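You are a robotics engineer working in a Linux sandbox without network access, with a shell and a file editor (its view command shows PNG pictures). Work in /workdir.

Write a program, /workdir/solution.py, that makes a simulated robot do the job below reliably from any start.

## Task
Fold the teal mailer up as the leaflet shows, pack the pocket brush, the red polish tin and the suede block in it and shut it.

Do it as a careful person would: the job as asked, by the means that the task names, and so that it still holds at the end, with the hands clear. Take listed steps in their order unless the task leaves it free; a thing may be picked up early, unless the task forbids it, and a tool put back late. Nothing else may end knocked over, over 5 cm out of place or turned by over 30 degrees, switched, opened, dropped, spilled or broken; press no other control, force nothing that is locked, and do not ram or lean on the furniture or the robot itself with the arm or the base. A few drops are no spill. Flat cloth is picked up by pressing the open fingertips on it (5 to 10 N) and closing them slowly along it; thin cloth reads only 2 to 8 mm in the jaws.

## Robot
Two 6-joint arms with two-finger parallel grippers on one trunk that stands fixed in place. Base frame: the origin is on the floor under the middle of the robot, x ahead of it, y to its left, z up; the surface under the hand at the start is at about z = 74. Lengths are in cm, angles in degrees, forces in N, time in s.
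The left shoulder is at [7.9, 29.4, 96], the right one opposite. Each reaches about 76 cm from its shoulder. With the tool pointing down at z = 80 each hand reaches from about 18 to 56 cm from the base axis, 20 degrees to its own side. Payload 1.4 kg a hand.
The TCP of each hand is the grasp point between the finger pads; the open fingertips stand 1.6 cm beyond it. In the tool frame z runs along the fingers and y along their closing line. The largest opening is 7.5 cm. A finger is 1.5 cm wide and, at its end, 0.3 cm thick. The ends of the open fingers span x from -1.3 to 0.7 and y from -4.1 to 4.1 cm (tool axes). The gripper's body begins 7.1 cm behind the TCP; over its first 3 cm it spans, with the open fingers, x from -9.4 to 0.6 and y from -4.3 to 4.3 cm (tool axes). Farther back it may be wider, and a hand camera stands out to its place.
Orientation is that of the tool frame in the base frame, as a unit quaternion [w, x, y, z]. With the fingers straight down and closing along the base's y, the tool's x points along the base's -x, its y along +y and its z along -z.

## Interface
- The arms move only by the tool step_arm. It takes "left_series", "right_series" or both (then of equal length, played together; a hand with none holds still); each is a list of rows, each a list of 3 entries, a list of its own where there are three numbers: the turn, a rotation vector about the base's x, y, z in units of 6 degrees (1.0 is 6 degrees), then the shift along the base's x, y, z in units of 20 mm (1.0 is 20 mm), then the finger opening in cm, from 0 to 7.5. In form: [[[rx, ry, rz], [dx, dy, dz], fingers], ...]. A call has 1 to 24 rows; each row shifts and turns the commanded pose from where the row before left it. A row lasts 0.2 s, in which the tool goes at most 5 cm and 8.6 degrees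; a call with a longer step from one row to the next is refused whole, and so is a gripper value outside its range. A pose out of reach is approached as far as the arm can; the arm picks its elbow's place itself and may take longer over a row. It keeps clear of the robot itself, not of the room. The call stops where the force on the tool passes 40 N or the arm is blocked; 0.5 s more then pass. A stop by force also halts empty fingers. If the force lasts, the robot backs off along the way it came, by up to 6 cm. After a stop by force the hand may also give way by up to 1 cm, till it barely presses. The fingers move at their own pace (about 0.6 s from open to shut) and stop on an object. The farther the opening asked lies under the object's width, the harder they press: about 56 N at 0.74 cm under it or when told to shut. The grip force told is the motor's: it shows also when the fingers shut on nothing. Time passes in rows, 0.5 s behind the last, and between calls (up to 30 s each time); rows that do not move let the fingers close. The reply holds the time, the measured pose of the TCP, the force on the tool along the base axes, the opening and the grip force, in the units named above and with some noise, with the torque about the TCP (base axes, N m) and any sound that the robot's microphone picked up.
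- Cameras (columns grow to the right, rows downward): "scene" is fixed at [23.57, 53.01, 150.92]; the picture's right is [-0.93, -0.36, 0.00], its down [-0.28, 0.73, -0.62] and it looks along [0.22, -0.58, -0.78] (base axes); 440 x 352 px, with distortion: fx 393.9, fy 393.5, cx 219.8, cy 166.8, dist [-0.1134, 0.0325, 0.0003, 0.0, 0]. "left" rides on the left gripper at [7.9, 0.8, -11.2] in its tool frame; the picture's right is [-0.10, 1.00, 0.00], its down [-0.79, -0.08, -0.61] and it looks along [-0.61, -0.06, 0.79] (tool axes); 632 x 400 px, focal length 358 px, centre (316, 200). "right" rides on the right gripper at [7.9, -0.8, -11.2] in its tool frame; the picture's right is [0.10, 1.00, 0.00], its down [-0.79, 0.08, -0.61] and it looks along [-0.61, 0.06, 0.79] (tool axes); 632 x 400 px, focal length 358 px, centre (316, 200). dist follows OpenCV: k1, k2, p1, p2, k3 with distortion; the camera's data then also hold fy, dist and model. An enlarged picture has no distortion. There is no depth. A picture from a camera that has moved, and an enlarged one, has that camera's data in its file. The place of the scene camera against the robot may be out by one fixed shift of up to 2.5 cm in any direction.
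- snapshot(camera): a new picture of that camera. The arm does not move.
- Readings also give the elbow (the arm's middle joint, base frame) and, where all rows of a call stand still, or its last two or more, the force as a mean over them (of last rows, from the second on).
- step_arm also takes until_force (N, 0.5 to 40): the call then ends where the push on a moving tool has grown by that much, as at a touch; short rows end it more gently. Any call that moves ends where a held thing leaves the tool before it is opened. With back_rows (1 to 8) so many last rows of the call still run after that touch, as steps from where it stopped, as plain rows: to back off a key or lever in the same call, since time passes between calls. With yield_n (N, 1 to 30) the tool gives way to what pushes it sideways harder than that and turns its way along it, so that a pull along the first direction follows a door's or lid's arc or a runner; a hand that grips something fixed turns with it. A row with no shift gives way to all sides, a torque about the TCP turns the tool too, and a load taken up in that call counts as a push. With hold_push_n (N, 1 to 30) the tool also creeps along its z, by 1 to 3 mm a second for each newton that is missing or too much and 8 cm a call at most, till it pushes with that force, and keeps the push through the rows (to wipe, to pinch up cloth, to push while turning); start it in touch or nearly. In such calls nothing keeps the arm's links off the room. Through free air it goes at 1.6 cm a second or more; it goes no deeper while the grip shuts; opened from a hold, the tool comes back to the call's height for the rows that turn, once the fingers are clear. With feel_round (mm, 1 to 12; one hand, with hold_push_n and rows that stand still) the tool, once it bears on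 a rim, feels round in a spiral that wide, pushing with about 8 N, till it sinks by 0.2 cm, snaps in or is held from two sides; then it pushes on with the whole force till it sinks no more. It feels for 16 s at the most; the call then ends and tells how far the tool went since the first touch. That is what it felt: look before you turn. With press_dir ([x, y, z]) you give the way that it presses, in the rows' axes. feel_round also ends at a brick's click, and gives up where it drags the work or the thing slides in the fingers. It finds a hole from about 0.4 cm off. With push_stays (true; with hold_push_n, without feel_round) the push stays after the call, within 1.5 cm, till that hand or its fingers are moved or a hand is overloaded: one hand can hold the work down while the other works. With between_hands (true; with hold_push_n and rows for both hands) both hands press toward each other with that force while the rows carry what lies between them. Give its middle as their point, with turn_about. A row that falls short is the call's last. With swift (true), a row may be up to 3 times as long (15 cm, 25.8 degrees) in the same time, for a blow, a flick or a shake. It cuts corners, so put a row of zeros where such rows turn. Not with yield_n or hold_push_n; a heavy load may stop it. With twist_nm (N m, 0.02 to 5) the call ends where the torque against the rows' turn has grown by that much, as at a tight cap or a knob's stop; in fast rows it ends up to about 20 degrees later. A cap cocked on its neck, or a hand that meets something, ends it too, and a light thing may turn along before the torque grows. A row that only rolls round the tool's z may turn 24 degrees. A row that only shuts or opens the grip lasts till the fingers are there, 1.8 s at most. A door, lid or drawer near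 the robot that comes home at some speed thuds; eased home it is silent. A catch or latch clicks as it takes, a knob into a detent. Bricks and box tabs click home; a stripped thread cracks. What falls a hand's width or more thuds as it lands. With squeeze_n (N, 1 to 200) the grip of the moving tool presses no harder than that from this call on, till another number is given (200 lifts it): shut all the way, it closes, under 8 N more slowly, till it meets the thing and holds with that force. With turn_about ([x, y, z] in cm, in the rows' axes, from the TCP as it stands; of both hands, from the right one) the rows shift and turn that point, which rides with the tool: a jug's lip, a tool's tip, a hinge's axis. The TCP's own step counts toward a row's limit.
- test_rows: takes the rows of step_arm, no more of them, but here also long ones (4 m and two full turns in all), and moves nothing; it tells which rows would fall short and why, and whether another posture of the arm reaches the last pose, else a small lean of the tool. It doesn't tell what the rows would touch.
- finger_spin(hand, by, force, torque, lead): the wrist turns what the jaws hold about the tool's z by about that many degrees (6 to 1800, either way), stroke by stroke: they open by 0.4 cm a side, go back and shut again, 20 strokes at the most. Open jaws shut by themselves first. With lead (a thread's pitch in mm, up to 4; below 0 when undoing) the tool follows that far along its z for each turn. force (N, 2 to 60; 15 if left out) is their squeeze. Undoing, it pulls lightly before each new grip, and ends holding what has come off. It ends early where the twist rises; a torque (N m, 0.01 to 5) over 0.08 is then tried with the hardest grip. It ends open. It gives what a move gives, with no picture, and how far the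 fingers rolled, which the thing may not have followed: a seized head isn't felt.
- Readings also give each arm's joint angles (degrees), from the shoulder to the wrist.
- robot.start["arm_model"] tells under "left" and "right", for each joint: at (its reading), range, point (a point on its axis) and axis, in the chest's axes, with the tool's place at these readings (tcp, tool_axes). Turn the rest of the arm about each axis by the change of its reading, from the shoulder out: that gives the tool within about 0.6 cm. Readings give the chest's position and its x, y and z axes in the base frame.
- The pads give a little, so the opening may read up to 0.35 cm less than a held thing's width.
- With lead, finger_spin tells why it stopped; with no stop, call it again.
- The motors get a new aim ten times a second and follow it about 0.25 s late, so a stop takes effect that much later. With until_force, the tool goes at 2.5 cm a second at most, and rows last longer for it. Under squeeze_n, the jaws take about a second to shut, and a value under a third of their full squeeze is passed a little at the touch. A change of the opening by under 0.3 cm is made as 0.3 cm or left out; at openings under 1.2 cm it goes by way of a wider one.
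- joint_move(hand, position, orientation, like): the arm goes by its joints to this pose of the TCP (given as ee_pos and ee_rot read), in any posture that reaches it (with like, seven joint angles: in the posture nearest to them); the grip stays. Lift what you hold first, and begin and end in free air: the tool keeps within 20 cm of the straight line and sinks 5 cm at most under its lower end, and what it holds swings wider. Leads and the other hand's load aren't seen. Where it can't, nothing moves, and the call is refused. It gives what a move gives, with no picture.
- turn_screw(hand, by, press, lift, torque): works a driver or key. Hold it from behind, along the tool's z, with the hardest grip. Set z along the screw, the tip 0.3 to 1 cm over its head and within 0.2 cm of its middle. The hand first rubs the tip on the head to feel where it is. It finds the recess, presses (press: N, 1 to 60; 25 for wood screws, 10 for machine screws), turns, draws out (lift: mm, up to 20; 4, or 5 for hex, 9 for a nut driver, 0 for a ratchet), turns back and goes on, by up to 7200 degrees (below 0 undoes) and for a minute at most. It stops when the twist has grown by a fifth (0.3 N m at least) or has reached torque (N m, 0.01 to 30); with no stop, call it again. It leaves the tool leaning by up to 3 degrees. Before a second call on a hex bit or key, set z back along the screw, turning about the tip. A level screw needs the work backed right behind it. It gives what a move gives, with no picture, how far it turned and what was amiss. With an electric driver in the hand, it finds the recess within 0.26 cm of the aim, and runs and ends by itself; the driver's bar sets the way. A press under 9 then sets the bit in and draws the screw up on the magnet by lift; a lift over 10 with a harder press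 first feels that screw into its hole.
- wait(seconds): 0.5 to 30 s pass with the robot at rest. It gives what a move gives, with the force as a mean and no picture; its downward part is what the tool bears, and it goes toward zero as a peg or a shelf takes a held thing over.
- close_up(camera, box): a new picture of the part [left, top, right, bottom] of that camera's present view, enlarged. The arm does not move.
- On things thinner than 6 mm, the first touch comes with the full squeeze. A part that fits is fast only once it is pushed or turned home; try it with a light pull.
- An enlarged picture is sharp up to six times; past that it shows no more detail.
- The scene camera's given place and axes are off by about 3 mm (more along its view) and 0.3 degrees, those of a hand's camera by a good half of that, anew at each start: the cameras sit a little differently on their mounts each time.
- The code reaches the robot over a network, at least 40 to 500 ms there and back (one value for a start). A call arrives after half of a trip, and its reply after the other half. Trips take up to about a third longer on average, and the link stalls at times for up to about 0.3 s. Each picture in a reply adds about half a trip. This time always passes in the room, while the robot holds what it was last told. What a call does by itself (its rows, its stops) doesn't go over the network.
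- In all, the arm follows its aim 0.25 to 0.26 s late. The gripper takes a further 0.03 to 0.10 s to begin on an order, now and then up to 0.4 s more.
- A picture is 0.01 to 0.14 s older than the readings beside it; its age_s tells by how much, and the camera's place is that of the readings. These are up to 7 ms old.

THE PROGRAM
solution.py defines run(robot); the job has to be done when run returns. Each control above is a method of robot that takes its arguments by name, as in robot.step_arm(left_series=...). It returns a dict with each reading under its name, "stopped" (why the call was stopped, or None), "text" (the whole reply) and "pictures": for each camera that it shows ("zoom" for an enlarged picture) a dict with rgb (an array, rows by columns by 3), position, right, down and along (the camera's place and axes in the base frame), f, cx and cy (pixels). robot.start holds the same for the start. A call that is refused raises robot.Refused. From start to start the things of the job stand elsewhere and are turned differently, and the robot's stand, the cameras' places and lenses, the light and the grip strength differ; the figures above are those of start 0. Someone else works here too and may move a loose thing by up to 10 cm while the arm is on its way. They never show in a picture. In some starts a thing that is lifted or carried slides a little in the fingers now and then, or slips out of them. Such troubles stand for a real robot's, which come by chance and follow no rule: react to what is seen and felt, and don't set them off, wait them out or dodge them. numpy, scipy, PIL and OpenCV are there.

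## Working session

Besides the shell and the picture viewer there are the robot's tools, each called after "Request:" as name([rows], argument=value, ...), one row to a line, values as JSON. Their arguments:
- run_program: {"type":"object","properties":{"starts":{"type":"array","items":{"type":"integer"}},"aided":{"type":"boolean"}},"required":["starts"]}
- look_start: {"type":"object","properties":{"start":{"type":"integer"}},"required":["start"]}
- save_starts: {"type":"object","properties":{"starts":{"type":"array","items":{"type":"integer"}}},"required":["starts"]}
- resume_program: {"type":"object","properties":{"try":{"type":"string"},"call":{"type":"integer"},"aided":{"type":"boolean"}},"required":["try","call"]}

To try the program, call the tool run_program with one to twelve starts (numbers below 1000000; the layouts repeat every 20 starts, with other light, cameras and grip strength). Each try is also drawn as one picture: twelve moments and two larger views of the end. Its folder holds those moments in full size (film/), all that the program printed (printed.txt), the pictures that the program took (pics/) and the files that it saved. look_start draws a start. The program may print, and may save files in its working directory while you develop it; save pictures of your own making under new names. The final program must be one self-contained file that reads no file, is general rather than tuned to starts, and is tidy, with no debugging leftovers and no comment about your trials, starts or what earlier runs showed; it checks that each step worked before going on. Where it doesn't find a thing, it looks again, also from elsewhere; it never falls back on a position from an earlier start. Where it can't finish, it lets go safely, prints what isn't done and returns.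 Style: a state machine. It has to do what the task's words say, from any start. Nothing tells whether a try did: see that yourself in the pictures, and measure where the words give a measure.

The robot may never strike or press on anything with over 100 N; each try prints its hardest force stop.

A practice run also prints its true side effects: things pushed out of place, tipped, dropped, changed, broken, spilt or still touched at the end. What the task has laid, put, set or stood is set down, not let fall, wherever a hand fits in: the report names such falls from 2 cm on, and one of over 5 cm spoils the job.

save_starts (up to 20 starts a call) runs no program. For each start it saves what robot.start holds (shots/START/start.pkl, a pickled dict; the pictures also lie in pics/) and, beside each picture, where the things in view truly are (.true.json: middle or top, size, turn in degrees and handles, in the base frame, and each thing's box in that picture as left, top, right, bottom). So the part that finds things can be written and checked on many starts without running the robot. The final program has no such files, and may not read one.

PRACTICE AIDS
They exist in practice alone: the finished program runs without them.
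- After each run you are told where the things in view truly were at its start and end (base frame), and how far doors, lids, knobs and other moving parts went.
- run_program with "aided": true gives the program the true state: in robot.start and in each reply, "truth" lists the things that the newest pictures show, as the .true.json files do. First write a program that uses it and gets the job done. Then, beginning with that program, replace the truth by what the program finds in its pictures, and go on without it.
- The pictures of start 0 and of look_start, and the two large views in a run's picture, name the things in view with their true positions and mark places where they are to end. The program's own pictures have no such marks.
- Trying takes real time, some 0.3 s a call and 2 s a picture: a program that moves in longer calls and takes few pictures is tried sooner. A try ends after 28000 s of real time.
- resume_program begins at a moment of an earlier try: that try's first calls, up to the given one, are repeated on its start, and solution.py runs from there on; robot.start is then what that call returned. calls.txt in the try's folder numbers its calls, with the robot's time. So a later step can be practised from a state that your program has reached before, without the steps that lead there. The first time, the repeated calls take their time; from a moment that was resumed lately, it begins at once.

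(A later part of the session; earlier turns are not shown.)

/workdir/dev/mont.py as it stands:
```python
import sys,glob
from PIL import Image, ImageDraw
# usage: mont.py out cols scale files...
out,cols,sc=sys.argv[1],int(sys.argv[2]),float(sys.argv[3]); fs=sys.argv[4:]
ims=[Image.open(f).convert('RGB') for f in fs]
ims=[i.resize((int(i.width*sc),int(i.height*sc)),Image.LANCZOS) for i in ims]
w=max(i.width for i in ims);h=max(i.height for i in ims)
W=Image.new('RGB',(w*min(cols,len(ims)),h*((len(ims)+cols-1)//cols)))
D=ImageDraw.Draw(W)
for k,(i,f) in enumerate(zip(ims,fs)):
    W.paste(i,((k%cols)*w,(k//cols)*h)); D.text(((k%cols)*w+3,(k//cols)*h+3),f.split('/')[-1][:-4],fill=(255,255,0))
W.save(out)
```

Request:
run_program(starts=[4], aided=true)

```text
start 4: the program ran to its end; ended at 50 s after 37 calls; force stops 0; side effects: none; picture: runs/066_start4/film.png
truly, at the start (base frame, cm): teal mailer middle [47.2, 13.2, 74.1], turned -113.0 degrees; pocket brush middle [64.8, 30.8, 75.0], turned -81.0 degrees; teal mailer inside top [47.6, 13.0, 74.2], turned -113.0 degrees; red polish tin middle [62.8, -3.9, 74.9], turned -29.0 degrees; teal mailer front wall middle [40.4, 16.1, 74.1], turned to 0.0 degrees (shut 90.0, open 0.0); teal mailer right front ear middle [36.6, 6.9, 74.1], turned to -0.0 degrees (shut 90.0, open 0.0); teal mailer left front ear middle [44.4, 25.1, 74.1], turned to -0.0 degrees (shut 90.0, open 0.0); teal mailer right outer wall middle [43.0, 3.3, 74.1], turned to -0.0 degrees (shut 90.0, open 0.0); teal mailer right wall top middle [41.9, 0.7, 74.1], turned to -0.0 degrees (shut 90.0, open 0.0); teal mailer right inner wall middle [40.9, -1.8, 74.1], turned to -0.0 degrees (shut 90.0, open 0.0); teal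 mailer left outer wall middle [51.4, 23.0, 74.1], turned to -0.0 degrees (shut 90.0, open 0.0); teal mailer left wall top middle [52.5, 25.6, 74.1], turned to -0.0 degrees (shut 90.0, open 0.0); teal mailer back wall middle [54.1, 10.2, 74.1], turned to -0.0 degrees (shut 90.0, open 0.0); teal mailer right back ear middle [50.0, 1.2, 74.1], turned to 0.0 degrees (shut 90.0, open 0.0); teal mailer left inner wall middle [53.6, 28.2, 74.1], turned to -0.0 degrees (shut 90.0, open 0.0); teal mailer left back ear middle [57.8, 19.5, 74.1], turned to 0.0 degrees (shut 90.0, open 0.0)
truly, at the end (base frame, cm): teal mailer middle [47.2, 13.2, 74.1], turned -113.0 degrees; pocket brush middle [64.8, 30.8, 75.0], turned -81.0 degrees; teal mailer inside top [47.6, 13.0, 74.2], turned -113.0 degrees; red polish tin middle [62.8, -3.9, 74.9], turned -29.0 degrees; teal mailer left front ear middle [44.4, 25.1, 74.1], turned to -0.0 degrees (shut 90.0, open 0.0); teal mailer left inner wall middle [53.6, 28.2, 74.1], turned to -0.0 degrees (shut 90.0, open 0.0); teal mailer left wall top middle [52.5, 25.6, 74.1], turned to -0.0 degrees (shut 90.0, open 0.0); teal mailer left outer wall middle [51.4, 23.0, 74.1], turned to -0.0 degrees (shut 90.0, open 0.0); teal mailer front wall middle [40.4, 16.1, 74.1], turned to 0.0 degrees (shut 90.0, open 0.0); teal mailer left back ear middle [57.8, 19.5, 74.1], turned to 0.0 degrees (shut 90.0, open 0.0); teal mailer right front ear middle [36.6, 6.9, 74.1], turned to -0.0 degrees (shut 90.0, open 0.0); teal mailer back wall middle [54.1, 10.2, 74.1], turned to -0.0 degrees (shut 90.0, open 0.0)
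truly, parts that move: teal mailer front wall turns from 90 (shut) to 0 (open) degrees: 0 at the start, 0 to 0 on the way, 0 at the end; teal mailer right front ear turns from 90 (shut) to 0 (open) degrees: -0 at the start, -0 to -0 on the way, -0 at the end; teal mailer left front ear turns from 90 (shut) to 0 (open) degrees: -0 at the start, -0 to -0 on the way, -0 at the end; teal mailer right outer wall turns from 90 (shut) to 0 (open) degrees: -0 at the start, -0 to -0 on the way, -0 at the end; teal mailer right wall top turns from 90 (shut) to 0 (open) degrees: -0 at the start, -0 to -0 on the way, -0 at the end; teal mailer right inner wall turns from 90 (shut) to 0 (open) degrees: -0 at the start, -0 to -0 on the way, -0 at the end; teal mailer left outer wall turns from 90 (shut) to 0 (open) degrees: -0 at the start, -0 to -0 on the way, -0 at the end; teal mailer left wall top turns from 90 (shut) to 0 (open) degrees: -0 at the start, -0 to -0 on the way, -0 at the end
```

```bash
cd /workdir; R=$(ls -d runs/* | tail -1); ls $R; python3 dev/mont.py view/a.png 4 0.6 $(ls $R/pics/*.png)
```

```text
calls.txt
film
film.png
pics
printed.txt
solution.py
survey.pkl
```

View /workdir/view/a.png

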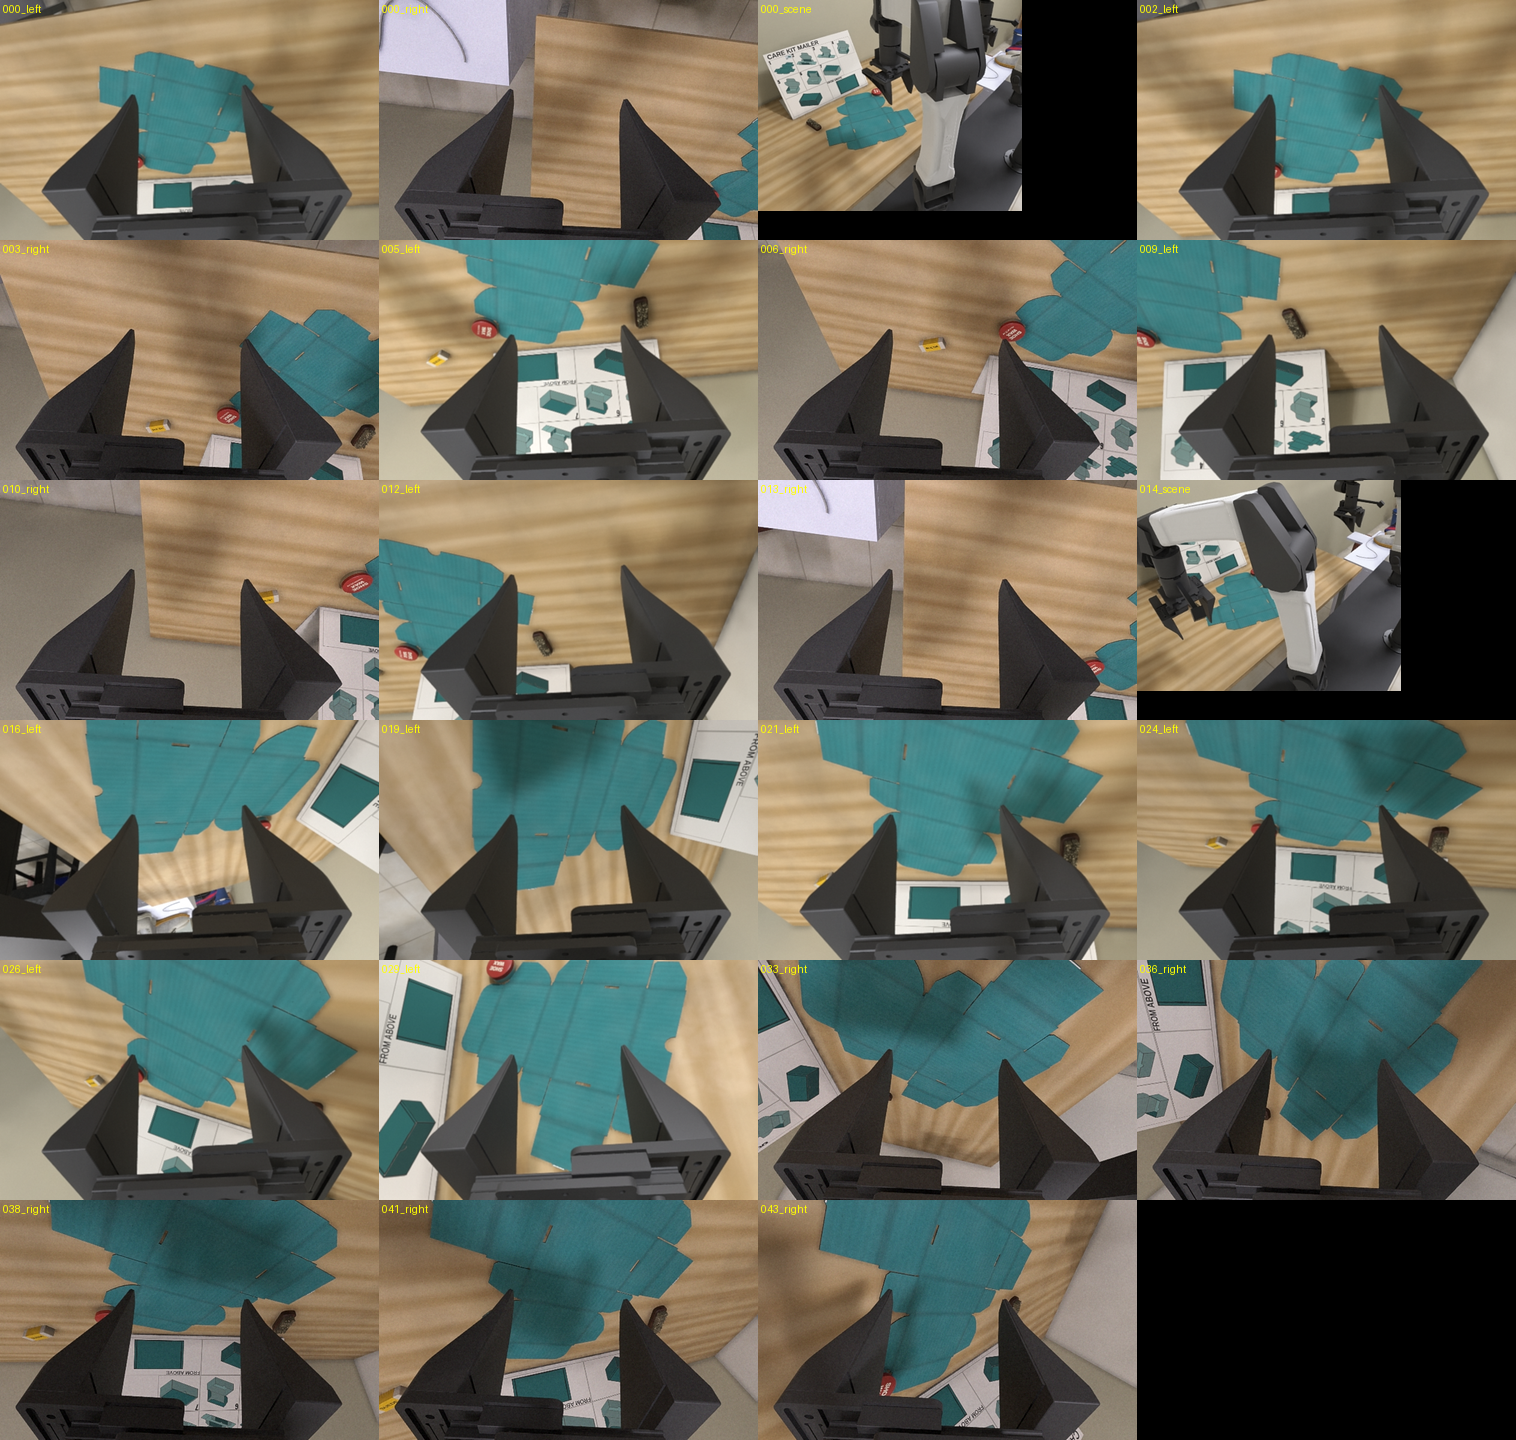

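```bash
cd /workdir; ls . dev dev/src dev/old runs | head -150; wc dev/src/* dev/*.py
```

```text
.:
dev
pics
runs
shots
solution.py
start0
view

dev:
b.sh
blank.py
cal1.py
cal2.py
cal3.py
cal4.py
calfit.pkl
collect.py
d.sh
dry.py
fake.py
k.py
kin.py
kin0.py
model.py
mont.py
mount.py
off.py
old
overlay.py
reach.py
search.py
shape.py
sk2.py
sk3.py
sk4.py
skills.py
src
tips.py
top.py
v.sh

dev/old:
b.sh
base0.py
base1.py
e1.py
e2.py
e3.py
e4.py
fric.py
fric2.py
fric3.py
src
stiff.py
stiff2.py
stiff3.py
x1.py
x10.py
x11.py
x12.py
x13.py
x14.py
x15.py
x2.py
x2b.py
x3.py
x4.py
x5.py
x6.py
x7.py
x8.py
x9.py
x_harness.py

dev/src:
a_base.py
b_mailer.py
c_room.py

runs:
002_start8
003_start3
004_start14
005_start8
006_start14
007_start9
008_start9
009_start9
010_start9
011_start9
012_start0
012_start14
012_start9
013_start9
014_start9
015_start9
016_start9
017_start9
018_start9
019_start9
020_start9
021_start9
022_start9
023_start9
024_start9
025_start9
026_start9
027_start9
028_start9
029_start9
030_start9
031_start9
032_start9
033_start9
034_start0
034_start14
034_start9
035_start9
036_start9
037_start9
038_start9
039_start9
040_start9
041_start9
042_start9
043_start9
044_start9
045_start9
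046_start9
047_start9
048_start9
049_start9
050_start9
051_start9
052_start9
053_start9
054_start9
055_start9
056_start9
057_start9
058_start9
059_start9
060_start9
061_start9
062_start9
063_start9
064_start9
065_start0
  257  1418 10782 dev/src/a_base.py
   91   536  4150 dev/src/b_mailer.py
   49   333  2275 dev/src/c_room.py
   39   110  1844 dev/blank.py
   57   186  3513 dev/cal1.py
   45   141  2369 dev/cal2.py
   45   168  2382 dev/cal3.py
   34   157  2389 dev/cal4.py
   25   100  1740 dev/collect.py
    5    12   256 dev/dry.py
   23    78  1388 dev/fake.py
    6    19   315 dev/k.py
   48   111  2309 dev/kin.py
   16    44   769 dev/kin0.py
   74   461  3415 dev/model.py
   12    44   607 dev/mont.py
   19    56  1020 dev/mount.py
    6    13   294 dev/off.py
   17    55   975 dev/overlay.py
   14    38   583 dev/reach.py
   23    62  1054 dev/search.py
   26    67  1379 dev/shape.py
  127   503  9198 dev/sk2.py
   92   343  7433 dev/sk3.py
   83   312  6128 dev/sk4.py
   57   169  3918 dev/skills.py
   26    71  1428 dev/tips.py
   14    39   737 dev/top.py
 1330  5646 74650 total
```

```bash
cd /workdir; cat dev/src/a_base.py
```

```text
"""Folds the teal mailer, packs brush, tin and block in it and shuts it.

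Lengths are in cm and angles in degrees. A pose is (place, rotation matrix); a hand's place is the
point between its fingertips. The mailer's frame stands in the middle of its floor, with x toward
the lid and z up.
"""
import cv2
import numpy as np
from scipy.ndimage import map_coordinates
from scipy.optimize import least_squares
from scipy.spatial.distance import cdist
from scipy.spatial.transform import Rotation

TABLE = 74.0
LEFT, RIGHT = 1, -1
SIDE_NAME = {LEFT: 'left', RIGHT: 'right'}
X, Y, Z = np.eye(3)


class Setback(Exception):
    """A step did not work."""


# ---------------------------------------------------------------- geometry

def sin(angle):
    return np.sin(np.radians(angle))


def cos(angle):
    return np.cos(np.radians(angle))


def bearing(vector):
    return np.degrees(np.arctan2(vector[1], vector[0]))


def wrapped(angle):
    return (angle + 180) % 360 - 180


def unit(vector):
    return np.asarray(vector, float) / np.linalg.norm(vector)


def turn(vector):
    """Rotation matrix of a rotation vector."""
    return cv2.Rodrigues(np.radians(np.asarray(vector, float)))[0]


def turn_between(start, end):
    """Rotation vector that takes one orientation to another."""
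    return Rotation.from_matrix(end @ start.T).as_rotvec(degrees=True)


def pointing(fingers, camera):
    """Orientation of a hand whose fingers point one way and whose camera stands out the other."""
    z = unit(fingers)
    x = unit(camera - z * (z @ camera))
    return np.column_stack([x, np.cross(z, x), z])


def leaning(along_x, along_y, camera):
    """Orientation of a hand that points down with its wrist leaning toward x and y by these angles."""
    return pointing(-np.array([sin(along_x) / cos(along_x), sin(along_y) / cos(along_y), 1]), camera)


# ---------------------------------------------------------------- arms

FINGERTIP = np.array([0, 0, 1.6])
WRIST_TO_TCP = np.array([4.4, 0, 16.64])
FLANGE = np.array([[0, 0, 1], [0, 1, 0], [-1, 0, 0]], float)
JOINT_LOW = np.array([-148, -88, 2, -88, 2, -118.0])
JOINT_HIGH = np.array([173, 118, 175, 88, 178, 118.0])
JOINT_PLAY = np.array([0.27, 0.85, 0.47, 0.35, 0.42, 0.41])
JOINT_STIFFNESS = np.radians([80, 80, 80, 12, 11, 10]) * 100  # N cm a degree
OPEN = 7.5
NO_PUSH = np.zeros(3)


def shoulder(side):
    return np.array([6.0, 30.0 * side, 96.0])


def arm_chain(side, q):
    """Elbow, forearm's end, wrist, TCP and tool orientation at these joint angles."""
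    R = turn(-side * q[0] * Z)
    place = shoulder(side) + R @ [2, 0, 0]
    R = R @ turn(q[1] * Y)
    elbow = place + R @ [0, 0, 26.4]
    R = R @ turn((q[2] - 90) * Y)
    forearm = elbow + R @ [24.5, 0, 6]
    R = R @ turn(q[3] * Y)
    wrist = forearm + R @ [7.4, 0, 0]
    R = R @ turn(side * (q[4] - 90) * Z) @ turn(-side * q[5] * X) @ FLANGE
    return elbow, forearm, wrist, wrist + R @ WRIST_TO_TCP, R


def arm_joints(side, tcp, R):
    """Joint angles that give this pose of the TCP, or None where it is out of reach."""
    wrist = tcp - R @ WRIST_TO_TCP - shoulder(side)
    swing = bearing(wrist)
    M = turn(-swing * Z) @ R @ FLANGE.T
    yaw = np.degrees(np.arcsin(np.clip(M[1, 0], -1, 1)))
    pitch = (bearing([M[0, 0], -M[2, 0]]) + 90) % 360 - 90
    roll = bearing(((turn(pitch * Y) @ turn(yaw * Z)).T @ M)[1:, 1])
    out, up = np.hypot(*wrist[:2]) - 2 - 7.4 * cos(pitch), wrist[2] + 7.4 * sin(pitch)
    upper, lower = 26.4, np.hypot(24.5, 6)
    stretch = (out ** 2 + up ** 2 - upper ** 2 - lower ** 2) / (2 * upper * lower)
    if abs(stretch) > 1:
        return None
    bend = np.degrees(np.arccos(stretch))
    lift = bearing([up, out]) - bearing([upper + lower * cos(bend), lower * sin(bend)])
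    elbow = bend + bearing([24.5, 6])
    return np.array([-side * swing, lift, elbow, pitch - lift - elbow + 90, 90 + side * yaw, -side * roll])


class Hand:
    """One arm: what it reads, what it was told, and by how much its readings are off."""

    def __init__(self, side, reply):
        self.side, self.name = side, SIDE_NAME[side]
        self.errors = np.zeros(15)  # joint zeros, shoulder's shift and turn, camera's turn
        self.camera_shift = np.zeros(3)
        self.finger = 0.0  # where on the closing line pushes act
        self.read(reply)
        self.rest()
        self.opening = min(self.gap, OPEN)

    def read(self, reply):
        rotation = Rotation.from_quat(np.roll(reply[f'{self.name}_ee_rot'], -1)).as_matrix()
        self.reading = np.array(reply[f'{self.name}_ee_pos'], float), rotation
        self.q = arm_joints(self.side, *self.reading)
        if self.q is None:
            self.q = np.delete(reply[f'{self.name}_joint angles'], 2)
        self.gap = float(reply[f'{self.name}_finger_gap'])
        self.force = np.array(reply[f'{self.name}_contact_force'], float)

    def rest(self):
        """Takes the arm's present place as its aim."""
        self.aim, self.told, self.play, self.push = self.q.copy(), self.reading, np.zeros(6), NO_PUSH

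    def pose_at(self, q, errors=None):
        errors = self.errors if errors is None else errors
        *_, tcp, R = arm_chain(self.side, q + errors[:6])
        lean, root = turn(errors[9:12]), shoulder(self.side)
        return root + errors[6:9] + lean @ (tcp + R @ FINGERTIP - root), lean @ R

    def joints_for(self, place, R, margin=1.0):
        """Readings at which the fingertips truly have this pose, or None."""
        back, root = turn(-self.errors[9:12]), shoulder(self.side)
        q = arm_joints(self.side, root + back @ (place - R @ FINGERTIP - root - self.errors[6:9]), back @ R)
        if q is None:
            return None
        q -= self.errors[:6]
        return q if np.all(q > JOINT_LOW + margin) and np.all(q < JOINT_HIGH - margin) else None

    @property
    def pose(self):
        return self.pose_at(self.q)

    @property
    def goal(self):
        return self.pose_at(self.aim)

    def levers(self, q, finger=0.0):
        """How far a fingertip moves for a radian of each joint; finger is its place on the closing line."""
        def tip(angles):
            place, R = self.pose_at(angles)
            return place + finger * R[:, 1]
        return np.array([tip(q + 0.01 * step) - tip(q) for step in np.eye(6)]) / np.radians(0.01)

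    @property
    def felt(self):
        """The force that the fingertip exerts, from how far the joints lag behind what they were told."""
        told = arm_joints(self.side, *self.told)
        lag = (self.aim if told is None else told) - self.q
        levers = self.levers(self.q, self.finger) / (JOINT_STIFFNESS * JOINT_PLAY)[:, None]
        return np.linalg.lstsq(levers, lag / JOINT_PLAY, rcond=None)[0]

    def order(self, q, push):
        """The pose to ask for so that the arm gets to q, led by as much as its joints stick and give."""
        give = self.levers(q, self.finger) @ push / JOINT_STIFFNESS if push.any() else 0
        return arm_chain(self.side, q + self.play + give)[3:]

    def row(self, q, opening, push):
        """The row of step_arm for these joint angles; what is too long for one row is left for the next."""
        self.play = np.clip(self.play + 8 * (q - self.aim), -JOINT_PLAY, JOINT_PLAY)
        tcp, R = self.order(q, push)
        shift, twist = tcp - self.told[0], turn_between(self.told[1], R)
        share = 1 / max(1, np.linalg.norm(shift) / 4.9, np.linalg.norm(twist) / 8.4)
        self.told = self.told[0] + shift * share, turn(twist * share) @ self.told[1]
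        self.aim, self.opening, self.push = q, opening, push
        return [list(twist * share / 6), list(shift * share / 2), float(opening)]

    def line(self, stops, pace, swivel=6.0):
        """(joints, opening, push) for each row of a straight way through the stops."""
        (place, R), opening, push, way = self.goal, self.opening, self.push, []
        for stop in stops:
            end, end_R, opening, end_push = (old if new is None else new
                                             for old, new in zip((place, R, opening, push), stop))
            twist = turn_between(R, end_R)
            count = max(np.linalg.norm(end - place) / pace, np.linalg.norm(twist) / swivel)
            count = max(1, int(np.ceil(max(count, np.linalg.norm(end_push - push) / 3) - 0.05)))
            for share in np.arange(1, count + 1) / count:
                q = self.joints_for(place + (end - place) * share, turn(twist * share) @ R)
                if q is None:
                    raise Setback(f'the {self.name} hand does not reach {np.round(end)}')
                way.append((q, opening, push + (end_push - push) * share))
            place, R, push = end, end_R, end_push
        return way

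    def swing(self, stops):
        """Like line, but by the joints: for long ways through free air."""
        q, opening, way = self.aim, self.opening, []
        for place, R, end_opening, _ in stops:
            end = self.joints_for(place, R)
            if end is None:
                raise Setback(f'the {self.name} hand does not reach {np.round(place)}')
            opening = opening if end_opening is None else end_opening
            poses = [self.pose_at(q + (end - q) * share) for share in np.linspace(0, 1, 9)]
            count = 8 * max(max(np.linalg.norm(b[0] - a[0]) / 3.2, np.linalg.norm(turn_between(a[1], b[1])) / 6.4)
                            for a, b in zip(poses, poses[1:]))
            count = max(1, int(np.ceil(count)))
            way += [(q + (end - q) * share, opening, NO_PUSH) for share in np.arange(1, count + 1) / count]
            q = end
        return way

    def stay(self, rows, opening=None):
        return [(self.aim, self.opening if opening is None else opening, self.push)] * rows


class Body:
    """Both arms."""

    def __init__(self, robot):
        self.robot = robot
        self.hands = {side: Hand(side, robot.start) for side in (LEFT, RIGHT)}

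    def play(self, ways, **options):
        """Plays the ways of one or both hands. Returns why the robot stopped short, or None."""
        length = max(map(len, ways.values()))
        for first in range(0, length, 24):
            series = {f'{hand.name}_series': [hand.row(*way[min(i, len(way) - 1)])
                                              for i in range(first, min(first + 24, length))]
                      for hand, way in ways.items()}
            reply = self.robot.step_arm(**series, **options)
            for hand in self.hands.values():
                hand.read(reply)
            stopped = reply['stopped'] or next((reply[key] for key in reply if 'out of reach' in key), None)
            if stopped:
                for hand in ways:
                    hand.rest()
                return stopped
        return None
```

```bash
cd /workdir; cat dev/src/b_mailer.py dev/src/c_room.py
```

```text
# ---------------------------------------------------------------- the mailer's shape

CARD = 0.16


def mirrored(points):
    return points + [(x, -y) for x, y in points[::-1]]


def part(side, name):
    return f'{SIDE_NAME[side]} {name}'


def build_panels():
    """name -> (parent, point on the crease, direction from the crease outward, outline) on the flat blank."""
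    notch = [(-10.01 + 1.05 * cos(angle), 1.05 * sin(angle)) for angle in (15, 45, 70, 90)]
    corner = [(22.0 + 2.1 * sin(angle), 4.72 + 2.1 * cos(angle)) for angle in (0, 22, 45, 68, 90)]
    ear = [(5.1, 7.84), (5.1, 11.85), (5.5, 12.22), (8.3, 12.22), (9.75, 9.75), (9.85, 7.84)]
    wing = [(10.25, 7.25), (10.3, 7.8), (10.55, 8.5), (11.37, 9.6), (12.68, 10.69), (14.15, 11.62),
            (17.45, 11.62), (18.95, 7.25)]
    panels = {
        'floor': (None, None, None, mirrored([(-4.85, 8.08), (4.85, 8.08)])),
        'front': ('floor', -4.85 * X, -X, mirrored(notch + [(-10.01, 7.84), (-4.85, 7.84)])),
        'back': ('floor', 4.85 * X, X, mirrored([(4.85, 7.84), (10.04, 7.84)])),
        'lid': ('back', 10.04 * X, X, mirrored([(10.04, 7.25), (19.43, 7.25)])),
        'tuck': ('lid', 19.43 * X, X, mirrored([(19.43, 6.82)] + corner)),
    }
    for side in (LEFT, RIGHT):
        for name, parent, y, outline in (
                ('outer', 'floor', 8.08, [(-4.9, 8.08), (-4.9, 13.28), (4.9, 13.28), (4.9, 8.08)]),
                ('top', part(side, 'outer'), 13.28, [(-4.62, 13.28), (-4.6, 13.77), (4.6, 13.77), (4.62, 13.28)]),
                ('inner', part(side, 'top'), 13.77, [(-4.6, 13.77), (-4.32, 18.76), (4.32, 18.76), (4.6, 13.77)]),
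                ('front ear', 'front', 7.84, [(-x, y) for x, y in ear]),
                ('back ear', 'back', 7.84, ear),
                ('wing', 'lid', 7.25, wing)):
            panels[part(side, name)] = parent, side * y * Y, side * Y, [(x, side * y) for x, y in outline]
    return panels


PANELS = build_panels()
CREASES = list(PANELS)[1:]


def panel_frames(folds):
    """name -> (R, shift) that carry a point of the flat blank to its folded place in the mailer's frame."""
    frames = {'floor': (np.eye(3), CARD / 2 * Z)}
    for name in CREASES:
        parent, crease, outward, _ = PANELS[name]
        R, shift = frames[parent]
        own = turn(np.array([outward[1], -outward[0], 0]) * folds.get(name, 0.0))
        frames[name] = R @ own, shift + R @ (crease - own @ crease)
    return frames


def outline_samples(spacing):
    """Panel index, place and outward direction of points along every panel's outline."""
    samples = []
    for index, (*_, outline) in enumerate(PANELS.values()):
        corners = np.array([(x, y, 0) for x, y in outline])
        following = np.roll(corners, -1, axis=0)
        normal = unit(np.cross(corners, following).sum(axis=0))
        for start, end in zip(corners, following):
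            count = round(np.linalg.norm(end - start) / spacing)
            samples += [(index, start + (end - start) * (i + 0.5) / count, unit(np.cross(end - start, normal)))
                        for i in range(count)]
    return [np.array(column) for column in zip(*samples)]


def face_samples(spacing):
    """Panel index and place of points all over the panels."""
    samples = [(index, (x, y, 0)) for index, (*_, outline) in enumerate(PANELS.values())
               for x in np.arange(-10, 25, spacing) for y in np.arange(-20, 20, spacing)
               if cv2.pointPolygonTest(np.float32(outline), (x, y), False) > 0]
    return [np.concatenate(pair) for pair in zip(zip(*samples), outline_samples(spacing))]


CARD_PANEL, CARD_PLACE = face_samples(1.25)


def folded(panel, place, folds):
    """Where points of the flat blank lie in the mailer's frame when it is folded so."""
    R, shift = (np.array(column) for column in zip(*panel_frames(folds).values()))
    return np.einsum('nij,nj->ni', R[panel], place) + shift[panel]


def raised_card(states):
    """Points of the card that stand off the table in any of these states of folding."""
    points = np.vstack([folded(CARD_PANEL, CARD_PLACE, folds) for folds in states])
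    return points[points[:, 2] > 0.6]


# ---------------------------------------------------------------- room between things

STAND_FRONT, STAND_TOP = 17.0, 88.0
# Balls (x, y, z, radius) in the tool frame that fill the gripper with its camera, and one finger.
GRIPPER_BALLS = np.array([(x, y, -8.5, 2.2) for x in (-7.5, -4.4, -1.3) for y in (-2.5, 0, 2.5)] + [
    (-4.4, 0, -12, 3.1), (-4.4, 0, -15.5, 3.3), (9.0, 0, -12.2, 2.4), (5, 0, -12.6, 1.6), (1, 0, -13, 1.6)])
FINGER_BALLS = np.array([(0, 0.2, 1.0, 0.5), (-0.3, 0.3, -0.2, 0.7), (-1.8, 0.3, -0.6, 0.6), (-0.5, 0.5, -1.8, 0.9),
                         (-3.0, 0.5, -2.0, 0.8), (-0.6, 0.7, -3.5, 1.1), (-4.3, 0.7, -3.5, 1.0),
                         (-0.8, 1.0, -5.3, 1.4), (-4.0, 1.0, -5.3, 1.4), (-7.3, 1.0, -5.9, 1.2)])


def hand_balls(place, R, opening):
    fingers = FINGER_BALLS + [0, opening / 2, 0, 0]
    balls = np.vstack([GRIPPER_BALLS, fingers, fingers * [1, -1, 1, 1]])
    return np.column_stack([place + (balls[:, :3] - FINGERTIP) @ R.T, balls[:, 3]])


def arm_balls(hand, q, opening):
    q_true = q + hand.errors[:6]
    elbow, forearm, wrist, *_ = arm_chain(hand.side, q_true)
    R = turn(-hand.side * q_true[0] * Z) @ turn((q_true[1] + q_true[2] - 90) * Y)
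    motor = R @ turn(q_true[3] * Y) @ Z
    links = [(*(wrist + out * motor), 3.7) for out in (0, 3.5, 6.5)]
    links += [(*((wrist + forearm) / 2 + 2 * motor), 4.0), (*elbow, 5.0)]
    links += [(*(forearm - back * R @ X), 4.0) for back in (0, 5, 10, 15, 20)]
    return np.vstack([hand_balls(*hand.pose_at(q), opening), links])


def room_between(balls, others):
    """Least distance between two sets of balls; the others may be bare points."""
    if not len(others):
        return np.inf
    distances = cdist(balls[:, :3], others[:, :3]) - balls[:, 3:]
    return (distances - others[:, 3] if others.shape[1] > 3 else distances).min()


def room_to_stand(balls):
    beyond = np.maximum(balls[:, [0, 2]] - [STAND_FRONT, STAND_TOP], 0)
    return (np.linalg.norm(beyond, axis=1) - balls[:, 3]).min()


def room_to_table(balls):
    return (balls[:, 2] - balls[:, 3]).min() - TABLE


def joint_room(q):
    """How far, in degrees, the arm is from a joint's end or from being stretched out."""
    return min((q - JOINT_LOW).min(), (JOINT_HIGH - q).min(), q[2] - 24)
```

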